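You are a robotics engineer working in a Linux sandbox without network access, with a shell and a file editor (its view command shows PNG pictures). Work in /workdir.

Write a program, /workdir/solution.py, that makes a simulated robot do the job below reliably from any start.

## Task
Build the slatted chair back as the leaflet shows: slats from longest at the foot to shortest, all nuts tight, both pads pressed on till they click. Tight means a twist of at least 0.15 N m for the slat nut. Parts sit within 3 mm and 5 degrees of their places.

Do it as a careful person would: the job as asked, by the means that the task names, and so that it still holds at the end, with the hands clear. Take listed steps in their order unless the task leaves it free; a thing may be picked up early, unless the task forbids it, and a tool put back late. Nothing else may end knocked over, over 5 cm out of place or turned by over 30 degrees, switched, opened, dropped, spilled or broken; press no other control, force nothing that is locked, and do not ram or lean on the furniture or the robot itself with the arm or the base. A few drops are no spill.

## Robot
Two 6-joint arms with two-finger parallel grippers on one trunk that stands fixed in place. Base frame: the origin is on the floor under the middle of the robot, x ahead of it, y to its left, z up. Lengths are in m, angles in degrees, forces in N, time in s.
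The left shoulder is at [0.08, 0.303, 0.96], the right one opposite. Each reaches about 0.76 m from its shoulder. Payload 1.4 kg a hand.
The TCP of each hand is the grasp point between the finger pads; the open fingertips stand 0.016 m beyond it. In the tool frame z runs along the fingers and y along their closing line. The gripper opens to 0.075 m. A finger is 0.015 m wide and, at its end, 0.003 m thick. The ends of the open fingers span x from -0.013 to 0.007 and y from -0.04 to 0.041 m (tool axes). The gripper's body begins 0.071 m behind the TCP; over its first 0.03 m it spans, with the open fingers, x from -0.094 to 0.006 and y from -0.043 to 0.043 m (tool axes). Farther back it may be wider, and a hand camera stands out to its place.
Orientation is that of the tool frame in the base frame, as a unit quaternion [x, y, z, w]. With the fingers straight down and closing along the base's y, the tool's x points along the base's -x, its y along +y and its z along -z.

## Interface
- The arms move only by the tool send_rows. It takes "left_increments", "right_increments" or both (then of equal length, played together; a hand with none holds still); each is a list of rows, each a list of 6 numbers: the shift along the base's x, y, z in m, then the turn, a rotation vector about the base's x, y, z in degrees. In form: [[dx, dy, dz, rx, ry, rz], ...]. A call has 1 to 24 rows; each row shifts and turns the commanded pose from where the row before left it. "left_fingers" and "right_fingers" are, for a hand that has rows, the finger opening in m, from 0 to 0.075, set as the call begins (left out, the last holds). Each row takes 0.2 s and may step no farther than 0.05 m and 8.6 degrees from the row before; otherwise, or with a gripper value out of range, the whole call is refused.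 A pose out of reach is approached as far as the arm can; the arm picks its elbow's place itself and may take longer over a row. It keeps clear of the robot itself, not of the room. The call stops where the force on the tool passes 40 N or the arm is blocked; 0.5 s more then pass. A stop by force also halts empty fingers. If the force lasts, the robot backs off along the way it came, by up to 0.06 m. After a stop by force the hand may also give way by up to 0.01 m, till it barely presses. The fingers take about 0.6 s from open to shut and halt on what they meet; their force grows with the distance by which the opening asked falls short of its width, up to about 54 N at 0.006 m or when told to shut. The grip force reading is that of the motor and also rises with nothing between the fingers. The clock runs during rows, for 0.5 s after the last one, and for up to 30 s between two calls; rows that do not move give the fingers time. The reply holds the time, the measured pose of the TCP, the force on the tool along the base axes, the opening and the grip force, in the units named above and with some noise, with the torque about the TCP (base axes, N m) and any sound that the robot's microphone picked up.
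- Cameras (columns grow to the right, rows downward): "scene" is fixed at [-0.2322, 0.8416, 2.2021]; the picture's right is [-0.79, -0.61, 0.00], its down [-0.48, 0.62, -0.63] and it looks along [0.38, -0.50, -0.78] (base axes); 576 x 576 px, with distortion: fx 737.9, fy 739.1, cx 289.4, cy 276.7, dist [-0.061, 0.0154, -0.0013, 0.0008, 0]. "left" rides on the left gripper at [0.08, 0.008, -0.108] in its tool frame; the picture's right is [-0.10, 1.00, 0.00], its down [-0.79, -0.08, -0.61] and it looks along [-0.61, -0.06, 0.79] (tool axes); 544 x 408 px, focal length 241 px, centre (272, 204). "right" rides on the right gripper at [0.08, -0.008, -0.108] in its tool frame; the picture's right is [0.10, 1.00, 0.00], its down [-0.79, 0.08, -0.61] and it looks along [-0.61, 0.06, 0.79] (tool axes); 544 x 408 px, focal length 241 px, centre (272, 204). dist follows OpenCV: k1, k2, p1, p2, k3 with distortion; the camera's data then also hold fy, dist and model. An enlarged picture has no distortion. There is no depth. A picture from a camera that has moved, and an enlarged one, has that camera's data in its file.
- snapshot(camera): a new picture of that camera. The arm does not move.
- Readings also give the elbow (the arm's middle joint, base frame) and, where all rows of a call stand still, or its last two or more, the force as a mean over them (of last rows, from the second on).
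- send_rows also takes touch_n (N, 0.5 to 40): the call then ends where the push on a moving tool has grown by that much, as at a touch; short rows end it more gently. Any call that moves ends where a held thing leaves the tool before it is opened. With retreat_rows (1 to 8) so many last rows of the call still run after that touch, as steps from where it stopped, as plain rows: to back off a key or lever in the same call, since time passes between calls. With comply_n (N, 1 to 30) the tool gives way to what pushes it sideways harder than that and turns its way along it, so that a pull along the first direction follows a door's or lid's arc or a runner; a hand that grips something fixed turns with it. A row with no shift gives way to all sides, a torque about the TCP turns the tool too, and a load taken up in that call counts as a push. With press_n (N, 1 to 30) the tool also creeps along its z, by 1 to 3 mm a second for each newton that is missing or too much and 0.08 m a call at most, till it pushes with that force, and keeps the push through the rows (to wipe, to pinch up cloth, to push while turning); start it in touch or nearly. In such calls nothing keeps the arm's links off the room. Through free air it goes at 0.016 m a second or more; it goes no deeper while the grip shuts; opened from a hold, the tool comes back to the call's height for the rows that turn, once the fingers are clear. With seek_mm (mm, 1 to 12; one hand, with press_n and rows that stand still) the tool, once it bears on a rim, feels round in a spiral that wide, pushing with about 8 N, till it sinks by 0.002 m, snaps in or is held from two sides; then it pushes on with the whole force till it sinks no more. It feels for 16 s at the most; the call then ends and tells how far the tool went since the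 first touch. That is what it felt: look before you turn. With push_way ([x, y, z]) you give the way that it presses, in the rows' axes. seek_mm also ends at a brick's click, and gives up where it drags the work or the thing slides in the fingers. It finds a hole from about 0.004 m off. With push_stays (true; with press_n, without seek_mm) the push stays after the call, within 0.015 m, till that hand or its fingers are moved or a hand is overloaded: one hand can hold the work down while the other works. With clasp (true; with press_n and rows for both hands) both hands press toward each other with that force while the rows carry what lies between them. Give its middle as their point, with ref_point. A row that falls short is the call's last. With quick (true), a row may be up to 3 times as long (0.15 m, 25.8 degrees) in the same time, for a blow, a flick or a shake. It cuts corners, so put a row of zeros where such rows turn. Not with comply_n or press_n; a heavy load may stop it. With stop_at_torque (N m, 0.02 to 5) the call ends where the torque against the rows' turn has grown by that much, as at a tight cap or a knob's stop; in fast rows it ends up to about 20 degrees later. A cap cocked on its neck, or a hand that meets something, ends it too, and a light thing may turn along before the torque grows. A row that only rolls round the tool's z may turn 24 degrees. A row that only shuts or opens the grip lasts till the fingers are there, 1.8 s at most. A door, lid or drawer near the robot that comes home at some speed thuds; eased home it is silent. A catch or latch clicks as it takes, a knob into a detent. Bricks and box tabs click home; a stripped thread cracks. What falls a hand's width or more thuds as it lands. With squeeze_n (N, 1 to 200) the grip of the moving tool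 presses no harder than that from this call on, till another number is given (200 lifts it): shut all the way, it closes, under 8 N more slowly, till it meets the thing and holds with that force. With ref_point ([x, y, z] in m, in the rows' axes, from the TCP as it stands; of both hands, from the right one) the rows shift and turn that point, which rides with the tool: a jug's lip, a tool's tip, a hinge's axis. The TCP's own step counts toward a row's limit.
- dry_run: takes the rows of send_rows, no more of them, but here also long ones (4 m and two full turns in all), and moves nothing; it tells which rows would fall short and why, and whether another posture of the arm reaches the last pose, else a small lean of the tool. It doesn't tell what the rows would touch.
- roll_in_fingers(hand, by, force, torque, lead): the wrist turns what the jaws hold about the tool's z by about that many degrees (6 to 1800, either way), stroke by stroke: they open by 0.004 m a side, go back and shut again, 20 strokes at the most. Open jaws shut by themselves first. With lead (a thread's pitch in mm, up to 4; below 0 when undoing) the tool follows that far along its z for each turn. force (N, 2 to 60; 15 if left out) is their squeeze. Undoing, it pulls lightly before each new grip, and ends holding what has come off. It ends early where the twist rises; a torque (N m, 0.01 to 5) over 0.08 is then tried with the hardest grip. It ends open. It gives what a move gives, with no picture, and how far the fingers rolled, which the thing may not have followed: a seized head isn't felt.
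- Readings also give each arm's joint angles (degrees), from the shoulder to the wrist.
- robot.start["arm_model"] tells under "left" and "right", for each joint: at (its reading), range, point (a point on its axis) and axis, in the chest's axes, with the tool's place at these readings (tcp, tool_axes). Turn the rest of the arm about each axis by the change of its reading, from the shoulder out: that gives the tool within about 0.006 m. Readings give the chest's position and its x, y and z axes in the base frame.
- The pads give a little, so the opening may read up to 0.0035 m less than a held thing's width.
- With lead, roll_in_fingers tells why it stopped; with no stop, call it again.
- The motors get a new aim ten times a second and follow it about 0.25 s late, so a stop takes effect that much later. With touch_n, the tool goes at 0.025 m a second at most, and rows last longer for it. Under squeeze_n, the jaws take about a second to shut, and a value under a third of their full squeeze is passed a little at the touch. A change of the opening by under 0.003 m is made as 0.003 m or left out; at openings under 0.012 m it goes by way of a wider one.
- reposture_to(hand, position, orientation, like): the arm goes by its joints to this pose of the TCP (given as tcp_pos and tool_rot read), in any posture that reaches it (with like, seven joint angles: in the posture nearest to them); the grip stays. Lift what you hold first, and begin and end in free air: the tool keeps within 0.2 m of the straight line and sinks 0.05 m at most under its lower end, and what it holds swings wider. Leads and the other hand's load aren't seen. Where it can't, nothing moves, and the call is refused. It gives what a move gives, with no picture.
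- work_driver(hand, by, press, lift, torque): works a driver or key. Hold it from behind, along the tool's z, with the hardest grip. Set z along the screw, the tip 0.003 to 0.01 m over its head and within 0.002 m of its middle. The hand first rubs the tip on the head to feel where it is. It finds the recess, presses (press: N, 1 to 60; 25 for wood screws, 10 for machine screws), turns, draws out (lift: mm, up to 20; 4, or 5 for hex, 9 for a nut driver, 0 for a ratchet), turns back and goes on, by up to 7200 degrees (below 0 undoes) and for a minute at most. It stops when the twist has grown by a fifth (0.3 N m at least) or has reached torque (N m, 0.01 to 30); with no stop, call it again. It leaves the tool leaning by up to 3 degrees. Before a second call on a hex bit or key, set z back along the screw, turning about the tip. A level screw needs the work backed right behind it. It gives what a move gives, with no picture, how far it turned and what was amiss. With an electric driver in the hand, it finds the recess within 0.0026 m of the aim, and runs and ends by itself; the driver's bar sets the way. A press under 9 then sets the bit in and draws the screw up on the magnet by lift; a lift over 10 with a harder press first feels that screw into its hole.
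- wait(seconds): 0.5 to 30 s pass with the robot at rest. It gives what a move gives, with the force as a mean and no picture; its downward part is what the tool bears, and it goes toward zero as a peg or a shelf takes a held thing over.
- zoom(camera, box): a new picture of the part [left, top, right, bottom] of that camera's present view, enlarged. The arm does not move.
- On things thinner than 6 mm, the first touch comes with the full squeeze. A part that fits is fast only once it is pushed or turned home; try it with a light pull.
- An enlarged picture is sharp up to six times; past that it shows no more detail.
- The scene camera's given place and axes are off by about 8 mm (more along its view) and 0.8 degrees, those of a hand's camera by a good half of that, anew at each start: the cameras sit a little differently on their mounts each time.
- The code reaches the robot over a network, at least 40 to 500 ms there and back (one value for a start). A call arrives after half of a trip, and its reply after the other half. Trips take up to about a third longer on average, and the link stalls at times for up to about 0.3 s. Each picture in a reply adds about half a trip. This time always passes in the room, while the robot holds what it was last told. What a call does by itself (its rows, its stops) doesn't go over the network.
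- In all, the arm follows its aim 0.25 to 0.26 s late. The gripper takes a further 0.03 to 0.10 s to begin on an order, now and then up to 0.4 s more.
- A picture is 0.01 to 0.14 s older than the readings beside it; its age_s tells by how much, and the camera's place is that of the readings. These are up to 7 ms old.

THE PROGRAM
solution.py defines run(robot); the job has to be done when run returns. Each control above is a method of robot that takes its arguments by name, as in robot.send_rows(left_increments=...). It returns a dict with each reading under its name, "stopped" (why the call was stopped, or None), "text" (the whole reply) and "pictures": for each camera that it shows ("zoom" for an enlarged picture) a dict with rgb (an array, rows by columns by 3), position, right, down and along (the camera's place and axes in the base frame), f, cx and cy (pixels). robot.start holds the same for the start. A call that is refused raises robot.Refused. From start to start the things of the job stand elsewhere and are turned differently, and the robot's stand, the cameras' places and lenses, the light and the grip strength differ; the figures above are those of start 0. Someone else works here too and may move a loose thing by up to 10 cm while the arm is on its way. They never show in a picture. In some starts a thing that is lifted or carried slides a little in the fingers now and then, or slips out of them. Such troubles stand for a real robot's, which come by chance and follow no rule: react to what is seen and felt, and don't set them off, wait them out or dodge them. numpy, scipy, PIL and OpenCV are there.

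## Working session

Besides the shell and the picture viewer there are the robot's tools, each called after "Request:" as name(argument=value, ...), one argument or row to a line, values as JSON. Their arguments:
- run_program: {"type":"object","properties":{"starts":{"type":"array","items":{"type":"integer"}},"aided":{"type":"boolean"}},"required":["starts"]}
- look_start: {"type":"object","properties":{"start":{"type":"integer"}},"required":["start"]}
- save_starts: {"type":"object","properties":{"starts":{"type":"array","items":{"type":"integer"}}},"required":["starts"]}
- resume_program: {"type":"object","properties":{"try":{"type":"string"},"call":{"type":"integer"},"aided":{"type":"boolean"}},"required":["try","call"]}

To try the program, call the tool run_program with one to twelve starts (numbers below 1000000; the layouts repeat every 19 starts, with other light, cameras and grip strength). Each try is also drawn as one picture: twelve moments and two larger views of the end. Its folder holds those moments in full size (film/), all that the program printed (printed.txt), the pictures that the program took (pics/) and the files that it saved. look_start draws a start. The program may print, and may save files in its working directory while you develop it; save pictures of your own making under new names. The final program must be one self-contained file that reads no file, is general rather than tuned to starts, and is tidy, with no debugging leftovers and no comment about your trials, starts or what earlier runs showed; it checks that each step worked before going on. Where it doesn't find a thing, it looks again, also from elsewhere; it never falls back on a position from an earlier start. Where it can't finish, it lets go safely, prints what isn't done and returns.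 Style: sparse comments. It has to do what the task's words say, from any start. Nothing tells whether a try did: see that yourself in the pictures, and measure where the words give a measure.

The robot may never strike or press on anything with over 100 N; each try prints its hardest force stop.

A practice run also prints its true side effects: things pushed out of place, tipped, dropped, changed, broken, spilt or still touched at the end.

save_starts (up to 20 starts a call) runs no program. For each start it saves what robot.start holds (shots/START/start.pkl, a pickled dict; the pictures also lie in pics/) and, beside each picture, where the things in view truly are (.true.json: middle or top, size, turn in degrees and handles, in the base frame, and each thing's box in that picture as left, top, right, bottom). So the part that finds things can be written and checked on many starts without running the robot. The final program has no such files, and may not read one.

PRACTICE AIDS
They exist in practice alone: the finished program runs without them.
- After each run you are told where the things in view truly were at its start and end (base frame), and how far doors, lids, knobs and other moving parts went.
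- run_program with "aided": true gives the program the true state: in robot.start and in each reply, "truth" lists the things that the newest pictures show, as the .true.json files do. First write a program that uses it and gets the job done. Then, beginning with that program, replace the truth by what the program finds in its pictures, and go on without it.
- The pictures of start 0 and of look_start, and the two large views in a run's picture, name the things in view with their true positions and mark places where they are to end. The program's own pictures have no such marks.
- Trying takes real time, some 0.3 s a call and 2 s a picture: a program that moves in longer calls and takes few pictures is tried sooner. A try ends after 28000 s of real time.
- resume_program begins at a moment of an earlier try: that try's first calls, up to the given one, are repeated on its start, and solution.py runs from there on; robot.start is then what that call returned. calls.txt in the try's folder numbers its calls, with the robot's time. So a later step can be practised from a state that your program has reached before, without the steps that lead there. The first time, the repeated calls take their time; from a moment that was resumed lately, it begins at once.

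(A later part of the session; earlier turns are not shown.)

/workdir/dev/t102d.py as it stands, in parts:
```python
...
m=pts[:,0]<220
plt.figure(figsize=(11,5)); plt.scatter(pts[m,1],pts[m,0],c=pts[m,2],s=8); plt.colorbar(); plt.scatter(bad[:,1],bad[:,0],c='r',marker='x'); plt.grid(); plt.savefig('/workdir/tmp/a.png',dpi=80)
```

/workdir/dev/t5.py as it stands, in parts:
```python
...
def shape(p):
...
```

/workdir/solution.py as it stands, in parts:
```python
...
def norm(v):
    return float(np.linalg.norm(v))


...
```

Request:
run_program(
  starts=[104,105,106,107,108,109,110,111,112,113],
)

```text
start 104: the program ran to its end; ended at 2651 s after 1621 calls; force stops 0; side effects: none; picture: runs/054_start104/film.png
truly, at the start (base frame, m): backrest spine middle [0.36, 0.105, 0.764], turned -90.0 degrees; rubber buffer middle [0.279, -0.117, 0.746], turned -47.0 degrees; extra long slat middle [0.36, 0.34, 0.778], turned -90.0 degrees; rubber buffer middle [0.269, -0.18, 0.746], turned -32.0 degrees; long slat middle [0.36, 0.55, 0.774], turned -90.0 degrees; rubber buffer middle [0.358, -0.328, 0.755], turned 25.0 degrees; medium slat middle [0.36, 0.48, 0.772], turned -90.0 degrees; rubber buffer middle [0.285, -0.28, 0.746], turned 167.0 degrees; short slat middle [0.36, 0.41, 0.769], turned -90.0 degrees; slat nut middle [0.422, -0.143, 0.762], turned -87.0 degrees; slat nut middle [0.426, -0.206, 0.762], turned -87.0 degrees; slat nut middle [0.43, -0.27, 0.762], turned -87.0 degrees; slat nut middle [0.434, -0.334, 0.762], turned -87.0 degrees; lumbar pad middle [0.498, -0.174, 0.763], turned 3.0 degrees; lumbar pad middle [0.505, -0.294, 0.763], turned 3.0 degrees; buffer board middle [0.44, -0.238, 0.751], turned -87.0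 degrees
truly, at the end (base frame, m): backrest spine middle [0.344, 0.103, 0.764], turned -91.0 degrees; rubber buffer middle [0.344, 0.112, 0.762], turned 89.0 degrees; extra long slat middle [0.346, 0.192, 0.785], turned -91.0 degrees; rubber buffer middle [0.342, -0.049, 0.762], turned -93.0 degrees; long slat middle [0.344, 0.112, 0.781], turned -91.0 degrees; rubber buffer middle [0.343, 0.031, 0.762], turned 89.0 degrees; medium slat middle [0.344, 0.031, 0.779], turned -91.0 degrees; rubber buffer middle [0.346, 0.191, 0.762], turned -91.0 degrees; short slat middle [0.342, -0.049, 0.776], turned -93.0 degrees; slat nut middle [0.343, 0.031, 0.783], turned -46.0 degrees; slat nut middle [0.342, -0.049, 0.783], turned -46.0 degrees; slat nut middle [0.344, 0.111, 0.783], turned -48.0 degrees; slat nut middle [0.345, 0.191, 0.783], turned -46.0 degrees; lumbar pad middle [0.271, 0.193, 0.803], turned 89.0 degrees; lumbar pad middle [0.421, 0.191, 0.803], turned -90.0 degrees; slat board middle [0.36, 0.445, 0.753], turned -90.0 degrees
The chair back is built.

start 105: the program ran to its end; ended at 1996 s after 1480 calls; force stops 0; side effects: none; picture: runs/054_start105/film.png
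truly, at the start (base frame, m): backrest spine middle [0.431, -0.037, 0.764], turned -90.0 degrees; rubber buffer middle [0.394, -0.295, 0.753], turned 170.0 degrees; extra long slat middle [0.431, 0.198, 0.778], turned -90.0 degrees; rubber buffer middle [0.337, -0.47, 0.746], turned -31.0 degrees; long slat middle [0.431, 0.408, 0.774], turned -90.0 degrees; rubber buffer middle [0.393, -0.394, 0.753], turned -48.0 degrees; medium slat middle [0.431, 0.338, 0.772], turned -90.0 degrees; rubber buffer middle [0.336, -0.322, 0.746], turned -50.0 degrees; short slat middle [0.431, 0.268, 0.769], turned -90.0 degrees; slat nut middle [0.494, -0.275, 0.762], turned -90.0 degrees; slat nut middle [0.494, -0.339, 0.762], turned -90.0 degrees; slat nut middle [0.494, -0.403, 0.762], turned -90.0 degrees; slat nut middle [0.494, -0.467, 0.762], turned -90.0 degrees; lumbar pad middle [0.568, -0.311, 0.763], turned 0.0 degrees; lumbar pad middle [0.568, -0.431, 0.763], turned 0.0 degrees; slat board middle [0.431, 0.303, 0.753], turned -90.0 degrees
truly, at the end (base frame, m): backrest spine middle [0.36, -0.038, 0.764], turned -91.0 degrees; rubber buffer middle [0.357, -0.19, 0.762], turned -91.0 degrees; extra long slat middle [0.362, 0.05, 0.785], turned -91.0 degrees; rubber buffer middle [0.36, -0.03, 0.762], turned 89.0 degrees; long slat middle [0.36, -0.03, 0.781], turned -91.0 degrees; rubber buffer middle [0.359, -0.11, 0.762], turned -91.0 degrees; medium slat middle [0.359, -0.109, 0.779], turned -91.0 degrees; short slat middle [0.357, -0.189, 0.776], turned -91.0 degrees; slat nut middle [0.357, -0.19, 0.783], turned -91.0 degrees; slat nut middle [0.36, -0.03, 0.783], turned -45.0 degrees; slat nut middle [0.358, -0.11, 0.783], turned -47.0 degrees; slat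 nut middle [0.361, 0.05, 0.783], turned -1.0 degrees; lumbar pad middle [0.437, 0.049, 0.803], turned 90.0 degrees; lumbar pad middle [0.287, 0.052, 0.803], turned -93.0 degrees; slat board middle [0.431, 0.303, 0.753], turned -90.0 degrees; buffer board middle [0.505, -0.371, 0.751], turned -90.0 degrees
The chair back is built.

start 106: the program ran to its end; ended at 2523 s after 1522 calls; force stops 0; side effects: none; picture: runs/054_start106/film.png
truly, at the start (base frame, m): backrest spine middle [0.466, 0.069, 0.764], turned -90.0 degrees; rubber buffer middle [0.376, -0.217, 0.746], turned -149.0 degrees; extra long slat middle [0.466, 0.304, 0.778], turned -90.0 degrees; rubber buffer middle [0.496, -0.348, 0.755], turned 95.0 degrees; long slat middle [0.466, 0.514, 0.774], turned -90.0 degrees; rubber buffer middle [0.411, -0.279, 0.746], turned -144.0 degrees; medium slat middle [0.466, 0.444, 0.772], turned -90.0 degrees; rubber buffer middle [0.374, -0.341, 0.746], turned -107.0 degrees; short slat middle [0.466, 0.374, 0.769], turned -90.0 degrees; slat nut middle [0.529, -0.169, 0.762], turned -90.0 degrees; slat nut middle [0.529, -0.233, 0.762], turned -90.0 degrees; slat nut middle [0.529, -0.297, 0.762], turned -90.0 degrees; slat nut middle [0.458, -0.408, 0.752], turned 132.0 degrees; lumbar pad middle [0.603, -0.205, 0.763], turned 0.0 degrees; lumbar pad middle [0.603, -0.325, 0.763], turned 0.0 degrees; slat board middle [0.466, 0.409, 0.753], turned -90.0 degrees
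truly, at the end (base frame, m): backrest spine middle [0.365, 0.064, 0.764], turned -89.0 degrees; rubber buffer middle [0.367, -0.088, 0.762], turned -89.0 degrees; extra long slat middle [0.364, 0.152, 0.785], turned -89.0 degrees; rubber buffer middle [0.364, 0.152, 0.762], turned -89.0 degrees; long slat middle [0.364, 0.073, 0.781], turned -89.0 degrees; rubber buffer middle [0.366, -0.008, 0.762], turned -89.0 degrees; medium slat middle [0.366, -0.008, 0.779], turned -89.0 degrees; rubber buffer middle [0.365, 0.072, 0.762], turned -89.0 degrees; short slat middle [0.367, -0.087, 0.776], turned -89.0 degrees; slat nut middle [0.365, 0.072, 0.783], turned -87.0 degrees; slat nut middle [0.364, 0.152, 0.783], turned -44.0 degrees; slat nut middle [0.366, -0.008, 0.783], turned -38.0 degrees; slat nut middle [0.367, -0.088, 0.783], turned 91.0 degrees; lumbar pad middle [0.439, 0.154, 0.803], turned -88.0 degrees; lumbar pad middle [0.289, 0.15, 0.803], turned 90.0 degrees; slat board middle [0.466, 0.409, 0.753], turned -90.0 degrees
The chair back is built.

start 107: the program ran to its end; ended at 2070 s after 1496 calls; force stops 0; side effects: none; picture: runs/054_start107/film.png
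truly, at the start (base frame, m): backrest spine middle [0.395, -0.072, 0.764], turned -90.0 degrees; rubber buffer middle [0.312, -0.371, 0.746], turned 12.0 degrees; extra long slat middle [0.395, 0.163, 0.778], turned -90.0 degrees; rubber buffer middle [0.346, -0.312, 0.746], turned 100.0 degrees; long slat middle [0.395, 0.373, 0.774], turned -90.0 degrees; rubber buffer middle [0.352, -0.433, 0.752], turned 17.0 degrees; medium slat middle [0.395, 0.303, 0.772], turned -90.0 degrees; rubber buffer middle [0.395, -0.503, 0.755], turned -90.0 degrees; short slat middle [0.395, 0.233, 0.769], turned -90.0 degrees; slat nut middle [0.458, -0.311, 0.762], turned -90.0 degrees; slat nut middle [0.458, -0.375, 0.762], turned -90.0 degrees; slat nut middle [0.458, -0.439, 0.762], turned -90.0 degrees; slat nut middle [0.458, -0.503, 0.762], turned -90.0 degrees; lumbar pad middle [0.532, -0.347, 0.763], turned 0.0 degrees; lumbar pad middle [0.532, -0.467, 0.763], turned 0.0 degrees; slat board middle [0.395, 0.268, 0.753], turned -90.0 degrees
truly, at the end (base frame, m): backrest spine middle [0.351, -0.075, 0.764], turned -90.0 degrees; rubber buffer middle [0.351, -0.147, 0.762], turned 90.0 degrees; extra long slat middle [0.351, 0.014, 0.785], turned -89.0 degrees; long slat middle [0.351, -0.066, 0.781], turned -91.0 degrees; rubber buffer middle [0.35, -0.226, 0.762], turned 88.0 degrees; medium slat middle [0.351, -0.147, 0.779], turned -90.0 degrees; rubber buffer middle [0.351, -0.066, 0.762], turned -91.0 degrees; short slat middle [0.35, -0.226, 0.776], turned -93.0 degrees; slat nut middle [0.351, -0.226, 0.783], turned -89.0 degrees; slat nut middle [0.351, -0.066, 0.783], turned -45.0 degrees; slat nut middle [0.351, -0.146, 0.783], turned -45.0 degrees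; slat nut middle [0.351, 0.014, 0.783], turned 1.0 degrees; lumbar pad middle [0.426, 0.015, 0.803], turned 93.0 degrees; lumbar pad middle [0.276, 0.013, 0.803], turned 89.0 degrees; buffer board middle [0.47, -0.407, 0.751], turned -90.0 degrees; slat board middle [0.395, 0.268, 0.753], turned -90.0 degrees
Trying again: the medium slat slipped out of the left hand.
The chair back is built.

start 108: the program ran to its end; ended at 2089 s after 1480 calls; force stops 0; side effects: none; picture: runs/054_start108/film.png
truly, at the start (base frame, m): backrest spine middle [0.395, -0.001, 0.764], turned -90.0 degrees; rubber buffer middle [0.301, -0.223, 0.746], turned 164.0 degrees; extra long slat middle [0.395, 0.234, 0.778], turned -90.0 degrees; rubber buffer middle [0.356, -0.29, 0.753], turned 132.0 degrees; long slat middle [0.395, 0.444, 0.774], turned -90.0 degrees; rubber buffer middle [0.297, -0.422, 0.746], turned 150.0 degrees; medium slat middle [0.395, 0.374, 0.772], turned -90.0 degrees; rubber buffer middle [0.348, -0.355, 0.751], turned -66.0 degrees; short slat middle [0.395, 0.304, 0.769], turned -90.0 degrees; slat nut middle [0.458, -0.24, 0.762], turned -90.0 degrees; slat nut middle [0.458, -0.304, 0.762], turned -90.0 degrees; slat nut middle [0.458, -0.368, 0.762], turned -90.0 degrees; slat nut middle [0.458, -0.432, 0.762], turned -90.0 degrees; lumbar pad middle [0.532, -0.276, 0.763], turned 0.0 degrees; lumbar pad middle [0.532, -0.396, 0.763], turned 0.0 degrees; buffer board middle [0.47, -0.336, 0.751], turned -90.0 degrees
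truly, at the end (base frame, m): backrest spine middle [0.336, -0.006, 0.764], turned -90.0 degrees; extra long slat middle [0.337, 0.083, 0.785], turned -90.0 degrees; rubber buffer middle [0.335, -0.077, 0.762], turned 90.0 degrees; long slat middle [0.337, 0.003, 0.781], turned -90.0 degrees; rubber buffer middle [0.336, 0.003, 0.762], turned -90.0 degrees; medium slat middle [0.336, -0.077, 0.779], turned -90.0 degrees; rubber buffer middle [0.335, -0.157, 0.762], turned -89.0 degrees; short slat middle [0.336, -0.157, 0.776], turned -90.0 degrees; slat nut middle [0.335, -0.157, 0.783], turned -43.0 degrees; slat nut middle [0.336, -0.077, 0.783], turned -46.0 degrees; slat nut middle [0.336, 0.003, 0.783], turned -45.0 degrees; slat nut middle [0.336, 0.083, 0.783], turned -45.0 degrees; lumbar pad middle [0.412, 0.083, 0.803], turned -88.0 degrees; lumbar pad middle [0.262, 0.083, 0.803], turned 88.0 degrees; slat board middle [0.395, 0.339, 0.753], turned -90.0 degrees; buffer board middle [0.47, -0.336, 0.751], turned -90.0 degrees
Trying again: the fingers did not close on the buffer.
The chair back is built.

start 109: the program ran to its end; ended at 2336 s after 1489 calls; force stops 0; side effects: none; picture: runs/054_start109/film.png
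truly, at the start (base frame, m): backrest spine middle [0.428, 0.103, 0.764], turned -88.0 degrees; rubber buffer middle [0.373, -0.228, 0.746], turned 125.0 degrees; extra long slat middle [0.431, 0.34, 0.778], turned -90.0 degrees; rubber buffer middle [0.419, -0.187, 0.755], turned -44.0 degrees; long slat middle [0.431, 0.55, 0.774], turned -90.0 degrees; rubber buffer middle [0.373, -0.132, 0.746], turned -49.0 degrees; medium slat middle [0.431, 0.48, 0.772], turned -90.0 degrees; rubber buffer middle [0.349, -0.322, 0.746], turned 16.0 degrees; short slat middle [0.431, 0.41, 0.769], turned -90.0 degrees; slat nut middle [0.494, -0.134, 0.762], turned -90.0 degrees; slat nut middle [0.494, -0.198, 0.762], turned -90.0 degrees; slat nut middle [0.494, -0.262, 0.762], turned -90.0 degrees; slat nut middle [0.494, -0.326, 0.762], turned -90.0 degrees; lumbar pad middle [0.588, -0.138, 0.763], turned -138.0 degrees; lumbar pad middle [0.568, -0.29, 0.763], turned 0.0 degrees; slat board middle [0.431, 0.445, 0.753], turned -90.0 degrees
truly, at the end (base frame, m): backrest spine middle [0.341, 0.097, 0.764], turned -88.0 degrees; rubber buffer middle [0.344, 0.026, 0.762], turned 93.0 degrees; extra long slat middle [0.338, 0.186, 0.785], turned -87.0 degrees; rubber buffer middle [0.348, -0.054, 0.762], turned -88.0 degrees; long slat middle [0.341, 0.106, 0.781], turned -88.0 degrees; medium slat middle [0.344, 0.026, 0.779], turned -87.0 degrees; rubber buffer middle [0.341, 0.106, 0.762], turned 92.0 degrees; short slat middle [0.347, -0.054, 0.776], turned -88.0 degrees; slat nut middle [0.338, 0.186, 0.783], turned -86.0 degrees; slat nut middle [0.344, 0.026, 0.783], turned -42.0 degrees; slat nut middle [0.347, -0.054, 0.783], turned -41.0 degrees;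 slat nut middle [0.341, 0.106, 0.783], turned 4.0 degrees; lumbar pad middle [0.413, 0.19, 0.803], turned -87.0 degrees; lumbar pad middle [0.263, 0.182, 0.803], turned -88.0 degrees; slat board middle [0.43, 0.445, 0.753], turned -90.0 degrees
The chair back is built.

start 110: the program ran to its end; ended at 2975 s after 1907 calls; force stops 0; side effects: none; picture: runs/054_start110/film.png
truly, at the start (base frame, m): backrest spine middle [0.394, -0.003, 0.764], turned -91.0 degrees; rubber buffer middle [0.304, -0.24, 0.746], turned 46.0 degrees; extra long slat middle [0.395, 0.234, 0.778], turned -90.0 degrees; rubber buffer middle [0.362, -0.318, 0.754], turned 87.0 degrees; long slat middle [0.395, 0.444, 0.774], turned -90.0 degrees; rubber buffer middle [0.305, -0.377, 0.746], turned -165.0 degrees; medium slat middle [0.395, 0.374, 0.772], turned -90.0 degrees; rubber buffer middle [0.339, -0.435, 0.746], turned 100.0 degrees; short slat middle [0.395, 0.304, 0.769], turned -90.0 degrees; slat nut middle [0.458, -0.24, 0.762], turned -90.0 degrees; slat nut middle [0.458, -0.304, 0.762], turned -90.0 degrees; slat nut middle [0.458, -0.368, 0.762], turned -90.0 degrees; slat nut middle [0.438, -0.468, 0.751], turned 125.0 degrees; lumbar pad middle [0.532, -0.276, 0.763], turned 0.0 degrees; lumbar pad middle [0.532, -0.396, 0.763], turned 0.0 degrees; slat board middle [0.395, 0.339, 0.753], turned -90.0 degrees
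truly, at the end (base frame, m): backrest spine middle [0.337, -0.006, 0.764], turned -92.0 degrees; rubber buffer middle [0.337, 0.002, 0.762], turned 88.0 degrees; extra long slat middle [0.34, 0.083, 0.785], turned -92.0 degrees; rubber buffer middle [0.331, -0.157, 0.762], turned 86.0 degrees; long slat middle [0.337, 0.003, 0.781], turned -92.0 degrees; rubber buffer middle [0.335, -0.078, 0.762], turned -92.0 degrees; medium slat middle [0.334, -0.078, 0.779], turned -92.0 degrees; rubber buffer middle [0.34, 0.083, 0.762], turned 88.0 degrees; short slat middle [0.331, -0.157, 0.776], turned -93.0 degrees; slat nut middle [0.334, -0.077, 0.783], turned -92.0 degrees; slat nut middle [0.337, 0.002, 0.783], turned -45.0 degrees; slat nut middle [0.34, 0.082, 0.783], turned -46.0 degrees; slat nut middle [0.331, -0.157, 0.783], turned -133.0 degrees; lumbar pad middle [0.415, 0.08, 0.803], turned -90.0 degrees; lumbar pad middle [0.265, 0.085, 0.803], turned 86.0 degrees; slat board middle [0.395, 0.339, 0.753], turned -90.0 degrees
Trying again: the short slat does not go on.
Trying again: the short slat does not go on.
The chair back is built.

start 111: the program ran to its end; ended at 2155 s after 1568 calls; force stops 0; side effects: none; picture: runs/054_start111/film.png
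truly, at the start (base frame, m): backrest spine middle [0.466, 0.069, 0.764], turned -90.0 degrees; rubber buffer middle [0.368, -0.223, 0.746], turned -120.0 degrees; extra long slat middle [0.466, 0.304, 0.778], turned -90.0 degrees; rubber buffer middle [0.384, -0.315, 0.746], turned 93.0 degrees; long slat middle [0.466, 0.514, 0.774], turned -90.0 degrees; rubber buffer middle [0.477, -0.196, 0.755], turned 38.0 degrees; medium slat middle [0.466, 0.444, 0.772], turned -90.0 degrees; rubber buffer middle [0.446, -0.346, 0.755], turned 52.0 degrees; short slat middle [0.466, 0.374, 0.769], turned -90.0 degrees; slat nut middle [0.529, -0.169, 0.762], turned -90.0 degrees; slat nut middle [0.529, -0.233, 0.762], turned -90.0 degrees; slat nut middle [0.529, -0.297, 0.762], turned -90.0 degrees; slat nut middle [0.529, -0.361, 0.762], turned -90.0 degrees; lumbar pad middle [0.603, -0.205, 0.763], turned 0.0 degrees; lumbar pad middle [0.603, -0.325, 0.763], turned 0.0 degrees; slat board middle [0.466, 0.409, 0.753], turned -90.0 degrees
truly, at the end (base frame, m): backrest spine middle [0.345, 0.067, 0.764], turned -90.0 degrees; rubber buffer middle [0.346, -0.005, 0.762], turned -90.0 degrees; extra long slat middle [0.345, 0.155, 0.785], turned -90.0 degrees; rubber buffer middle [0.345, 0.155, 0.762], turned -90.0 degrees; long slat middle [0.345, 0.075, 0.781], turned -90.0 degrees; rubber buffer middle [0.346, -0.085, 0.762], turned 90.0 degrees; medium slat middle [0.345, -0.004, 0.779], turned -90.0 degrees; rubber buffer middle [0.345, 0.075, 0.762], turned 90.0 degrees; short slat middle [0.346, -0.084, 0.776], turned -89.0 degrees; slat nut middle [0.345, 0.075, 0.783], turned -44.0 degrees; slat nut middle [0.344, 0.155, 0.783], turned -44.0 degrees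; slat nut middle [0.345, -0.085, 0.783], turned -45.0 degrees; slat nut middle [0.345, -0.005, 0.783], turned -45.0 degrees; lumbar pad middle [0.42, 0.155, 0.803], turned -90.0 degrees; lumbar pad middle [0.27, 0.156, 0.803], turned 90.0 degrees; slat board middle [0.466, 0.41, 0.753], turned -90.0 degrees
The chair back is built.

start 112: the program ran to its end; ended at 2304 s after 1562 calls; force stops 0; side effects: none; picture: runs/054_start112/film.png
truly, at the start (base frame, m): backrest spine middle [0.431, -0.037, 0.764], turned -90.0 degrees; rubber buffer middle [0.383, -0.37, 0.751], turned -39.0 degrees; extra long slat middle [0.431, 0.198, 0.778], turned -90.0 degrees; rubber buffer middle [0.373, -0.286, 0.746], turned -142.0 degrees; long slat middle [0.431, 0.408, 0.774], turned -90.0 degrees; rubber buffer middle [0.352, -0.438, 0.746], turned 54.0 degrees; medium slat middle [0.431, 0.338, 0.772], turned -90.0 degrees; rubber buffer middle [0.431, -0.467, 0.755], turned -90.0 degrees; short slat middle [0.431, 0.268, 0.769], turned -90.0 degrees; slat nut middle [0.494, -0.275, 0.762], turned -90.0 degrees; slat nut middle [0.494, -0.339, 0.762], turned -90.0 degrees; slat nut middle [0.494, -0.403, 0.762], turned -90.0 degrees; slat nut middle [0.494, -0.467, 0.762], turned -90.0 degrees; lumbar pad middle [0.568, -0.311, 0.763], turned 0.0 degrees; lumbar pad middle [0.568, -0.431, 0.763], turned 0.0 degrees; slat board middle [0.431, 0.303, 0.753], turned -90.0 degrees
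truly, at the end (base frame, m): backrest spine middle [0.347, -0.037, 0.764], turned -91.0 degrees; rubber buffer middle [0.344, -0.188, 0.762], turned -91.0 degrees; extra long slat middle [0.349, 0.052, 0.785], turned -91.0 degrees; long slat middle [0.347, -0.028, 0.781], turned -91.0 degrees; rubber buffer middle [0.345, -0.108, 0.762], turned 89.0 degrees; medium slat middle [0.346, -0.108, 0.779], turned -91.0 degrees; rubber buffer middle [0.347, -0.028, 0.762], turned -90.0 degrees; short slat middle [0.344, -0.188, 0.776], turned -91.0 degrees; slat nut middle [0.347, -0.028, 0.783], turned -47.0 degrees; slat nut middle [0.349, 0.052, 0.783], turned -47.0 degrees; slat nut middle [0.344, -0.188, 0.783], turned -91.0 degrees; slat nut middle [0.345, -0.108, 0.783], turned -2.0 degrees; lumbar pad middle [0.424, 0.05, 0.803], turned 89.0 degrees; lumbar pad middle [0.274, 0.053, 0.803], turned -92.0 degrees; buffer board middle [0.505, -0.372, 0.751], turned -90.0 degrees; slat board middle [0.43, 0.303, 0.753], turned -90.0 degrees
The chair back is built.

start 113: the program ran to its end; ended at 2502 s after 1561 calls; force stops 0; side effects: none; picture: runs/054_start113/film.png
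truly, at the start (base frame, m): backrest spine middle [0.466, -0.001, 0.764], turned -90.0 degrees; rubber buffer middle [0.366, -0.258, 0.746], turned 112.0 degrees; extra long slat middle [0.466, 0.234, 0.778], turned -90.0 degrees; rubber buffer middle [0.449, -0.279, 0.755], turned 180.0 degrees; long slat middle [0.466, 0.444, 0.774], turned -90.0 degrees; rubber buffer middle [0.385, -0.365, 0.746], turned 61.0 degrees; medium slat middle [0.466, 0.374, 0.772], turned -90.0 degrees; rubber buffer middle [0.46, -0.393, 0.755], turned 135.0 degrees; short slat middle [0.466, 0.304, 0.769], turned -90.0 degrees; slat nut middle [0.529, -0.24, 0.762], turned -90.0 degrees; slat nut middle [0.529, -0.304, 0.762], turned -90.0 degrees; slat nut middle [0.515, -0.358, 0.757], turned 72.0 degrees; slat nut middle [0.485, -0.455, 0.756], turned 89.0 degrees; lumbar pad middle [0.603, -0.276, 0.763], turned 0.0 degrees; lumbar pad middle [0.603, -0.396, 0.763], turned 0.0 degrees; slat board middle [0.466, 0.339, 0.753], turned -90.0 degrees
truly, at the end (base frame, m): backrest spine middle [0.353, -0.001, 0.764], turned -91.0 degrees; extra long slat middle [0.356, 0.087, 0.785], turned -91.0 degrees; rubber buffer middle [0.35, -0.153, 0.762], turned 89.0 degrees; long slat middle [0.354, 0.007, 0.781], turned -91.0 degrees; rubber buffer middle [0.352, -0.073, 0.762], turned 88.0 degrees; medium slat middle [0.351, -0.073, 0.779], turned -92.0 degrees; rubber buffer middle [0.354, 0.007, 0.762], turned -91.0 degrees; short slat middle [0.35, -0.152, 0.776], turned -91.0 degrees; slat nut middle [0.355, 0.087, 0.783], turned -90.0 degrees; slat nut middle [0.352, -0.073, 0.783], turned -46.0 degrees; slat nut middle [0.35, -0.153, 0.783], turned 137.0 degrees;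 slat nut middle [0.354, 0.007, 0.783], turned 134.0 degrees; lumbar pad middle [0.431, 0.086, 0.803], turned 91.0 degrees; lumbar pad middle [0.281, 0.088, 0.803], turned -93.0 degrees; slat board middle [0.466, 0.339, 0.753], turned -90.0 degrees; buffer board middle [0.541, -0.336, 0.751], turned -90.0 degrees
Trying again: the medium slat slipped out of the left hand.
Trying again: the fingers do not get down beside the medium slat.
The chair back is built.
```

```bash
cd /workdir && md5sum solution.py && ls runs/054_start107 | head -20 && head -3 runs/054_start107/calls.txt | cut -c1-300 && grep -c "" runs/054_start107/calls.txt && grep -il "click" runs/054_start107/*.txt; grep -i "click\|thud\|crack" runs/054_start1*/calls.txt | cut -c1-200 | head; ls runs/054_start107/film | head -20
```

```text
f3a8f6b741edd9633025c725b5b31901  solution.py
calls.txt
film
film.png
pics
printed.txt
solution.py
1 0.8 s reposture_to
2 5.3 s send_rows
3 6.1 s reposture_to
1496
00_0s.png
01_59s.png
02_117s.png
03_194s.png
04_304s.png
05_472s.png
06_759s.png
07_936s.png
08_1152s.png
09_1419s.png
10_1745s.png
11_2070s.png
```

View /workdir/runs/054_start107/film.png

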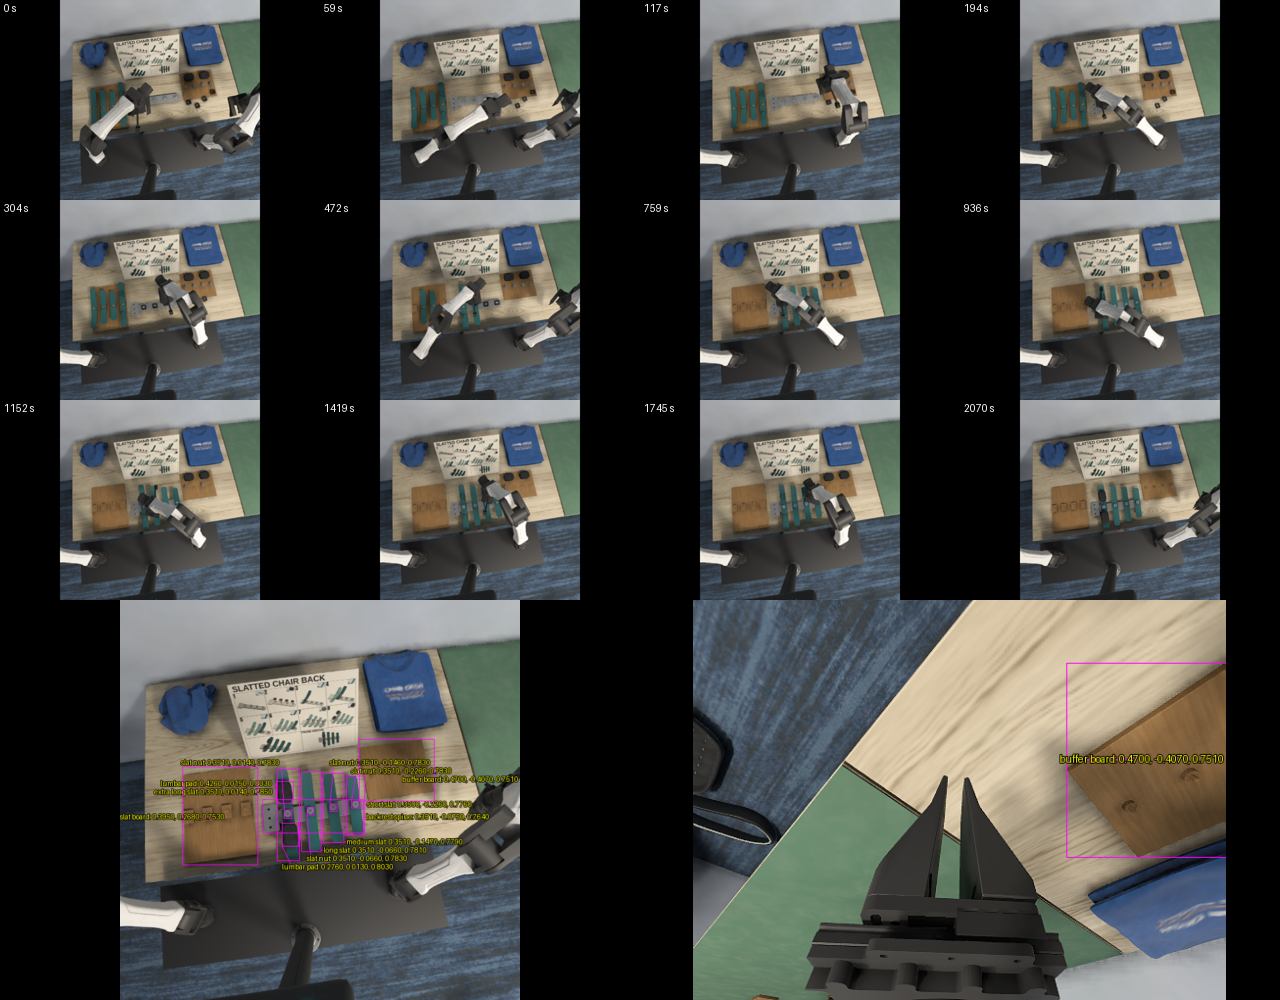

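```bash
cd /workdir && python3 - <<'E'
import numpy as np, cv2, glob
# spine (x,y,yaw); slats long->short (x,y,yaw); nuts; pads (x,y,yaw); all from the printed true end states, mm
D={104:((344,103,-91),[(346,192,-91),(344,112,-91),(344,31,-91),(342,-49,-93)],[(343,31),(342,-49),(344,111),(345,191)],[(271,193,89),(421,191,-90)]),
105:((360,-38,-91),[(362,50,-91),(360,-30,-91),(359,-109,-91),(357,-189,-91)],[(357,-190),(360,-30),(358,-110),(361,50)],[(437,49,90),(287,52,-93)]),
106:((365,64,-89),[(364,152,-89),(364,73,-89),(366,-8,-89),(367,-87,-89)],[(365,72),(364,152),(366,-8),(367,-88)],[(439,154,-88),(289,150,90)]),
107:((351,-75,-90),[(351,14,-89),(351,-66,-91),(351,-147,-90),(350,-226,-93)],[(351,-226),(351,-66),(351,-146),(351,14)],[(426,15,93),(276,13,89)]),
108:((336,-6,-90),[(337,83,-90),(337,3,-90),(336,-77,-90),(336,-157,-90)],[(335,-157),(336,-77),(336,3),(336,83)],[(412,83,-88),(262,83,88)]),
109:((341,97,-88),[(338,186,-87),(341,106,-88),(344,26,-87),(347,-54,-88)],[(338,186),(344,26),(347,-54),(341,106)],[(413,190,-87),(263,182,-88)]),
110:((337,-6,-92),[(340,83,-92),(337,3,-92),(334,-78,-92),(331,-157,-93)],[(334,-77),(337,2),(340,82),(331,-157)],[(415,80,-90),(265,85,86)]),
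111:((345,67,-90),[(345,155,-90),(345,75,-90),(345,-4,-90),(346,-84,-89)],[(345,75),(344,155),(345,-85),(345,-5)],[(420,155,-90),(270,156,90)]),
112:((347,-37,-91),[(349,52,-91),(347,-28,-91),(346,-108,-91),(344,-188,-91)],[(347,-28),(349,52),(344,-188),(345,-108)],[(424,50,89),(274,53,-92)]),
113:((353,-1,-91),[(356,87,-91),(354,7,-91),(351,-73,-92),(350,-152,-91)],[(355,87),(352,-73),(350,-153),(354,7)],[(431,86,91),(281,88,-93)])}
for s,(sp,sl,nu,pa) in D.items():
    a=np.radians(sp[2]); u=np.array([np.cos(a),np.sin(a)]); v=np.array([-u[1],u[0]]); posts=[np.array(sp[:2])+u*(-88.5+80*k) for k in range(4)]
    d=[np.linalg.norm(p-q[:2]) for p,q in zip(posts,sl)]+[min(np.linalg.norm(p-q) for p in posts) for q in nu]+[min(np.linalg.norm(posts[0]+w*75*v-q[:2]) for w in (-1,1)) for q in pa]
    t=[abs((q[2]-sp[2]+90)%180-90) for q in sl+pa]
    print(s,'worst offset %.1f mm, worst turn %d deg'%(max(d),max(t)))
ims=[]
for s in D:
    f=sorted(glob.glob(f'runs/054_start{s}/film/*.png'))[-1]; im=cv2.imread(f); h=im.shape[0]
    im=cv2.resize(im[int(.2*h):int(.8*h),int(.1*h):int(.9*h)],(480,360)); cv2.putText(im,str(s),(5,22),0,.8,(0,255,255),2); ims.append(im)
ims+=[ims[0]*0]*2
cv2.imwrite('tmp/a.png',np.vstack([np.hstack(ims[i:i+3]) for i in range(0,12,3)]))
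E
cat runs/054_start1*/printed.txt | sort | uniq -c; for s in 104 113; do cmp solution.py runs/054_start$s/solution.py; done; grep -n "#" solution.py | cut -c1-160
```

```text
104 worst offset 1.3 mm, worst turn 2 deg
105 worst offset 0.9 mm, worst turn 2 deg
106 worst offset 1.3 mm, worst turn 1 deg
107 worst offset 1.5 mm, worst turn 3 deg
108 worst offset 1.1 mm, worst turn 2 deg
109 worst offset 1.9 mm, worst turn 1 deg
110 worst offset 0.8 mm, worst turn 2 deg
111 worst offset 1.1 mm, worst turn 1 deg
112 worst offset 0.9 mm, worst turn 1 deg
113 worst offset 1.6 mm, worst turn 2 deg
     10 The chair back is built.
      1 Trying again: the fingers did not close on the buffer.
      1 Trying again: the fingers do not get down beside the medium slat.
      2 Trying again: the medium slat slipped out of the left hand.
      2 Trying again: the short slat does not go on.
750:        # The robot rounds each row; what that leaves over is carried on, so that the aim does not drift.
1065:        # Seen from its side a nut tells little about its distance, but it has to lie on what is around it.
1158:STEADY = 37  # with the elbow straighter than this the arm is slow to come to rest
1343:STIFF, TIGHT = .13, .3  # N m
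1344:MOST_LOOKS = 50  # for one part
1792:            way[1] = 1  # the shoulder always bears down, so that a nut not yet on its thread is not lifted
```

View /workdir/tmp/a.png

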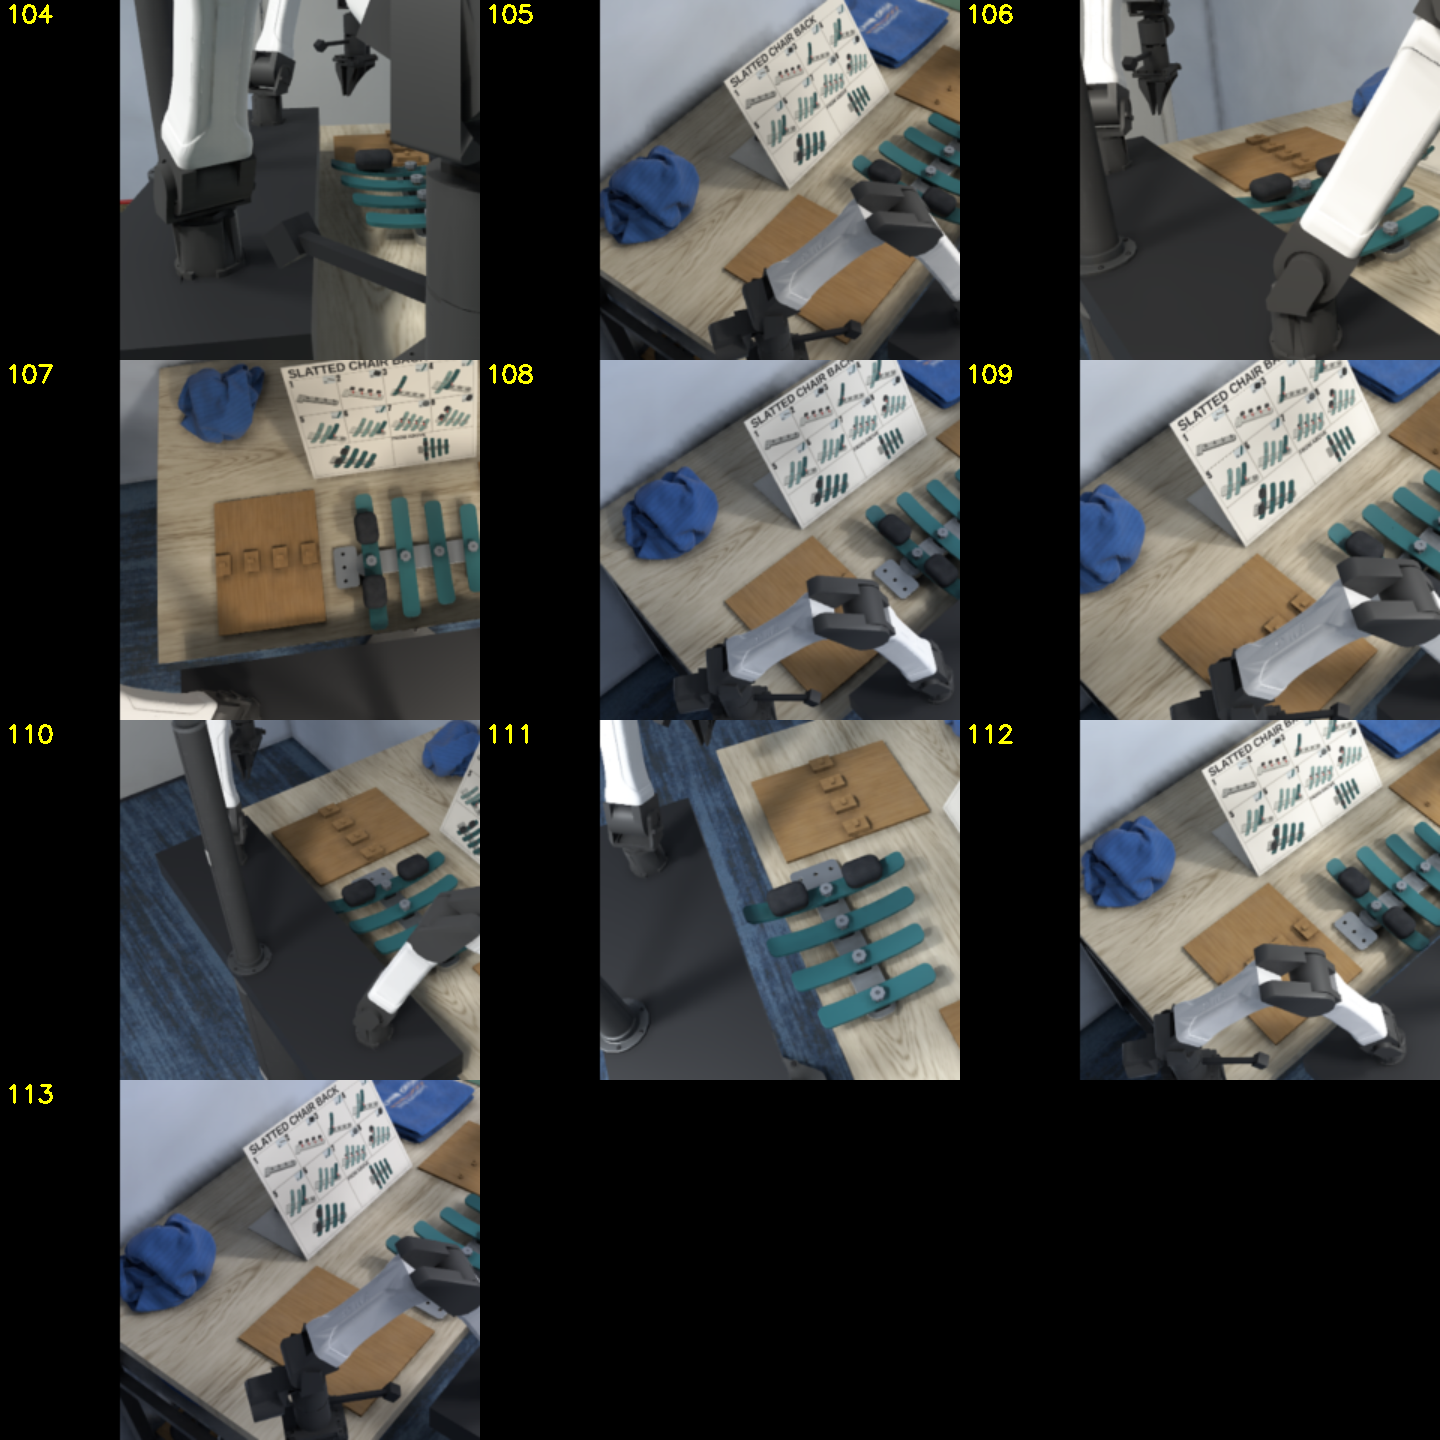

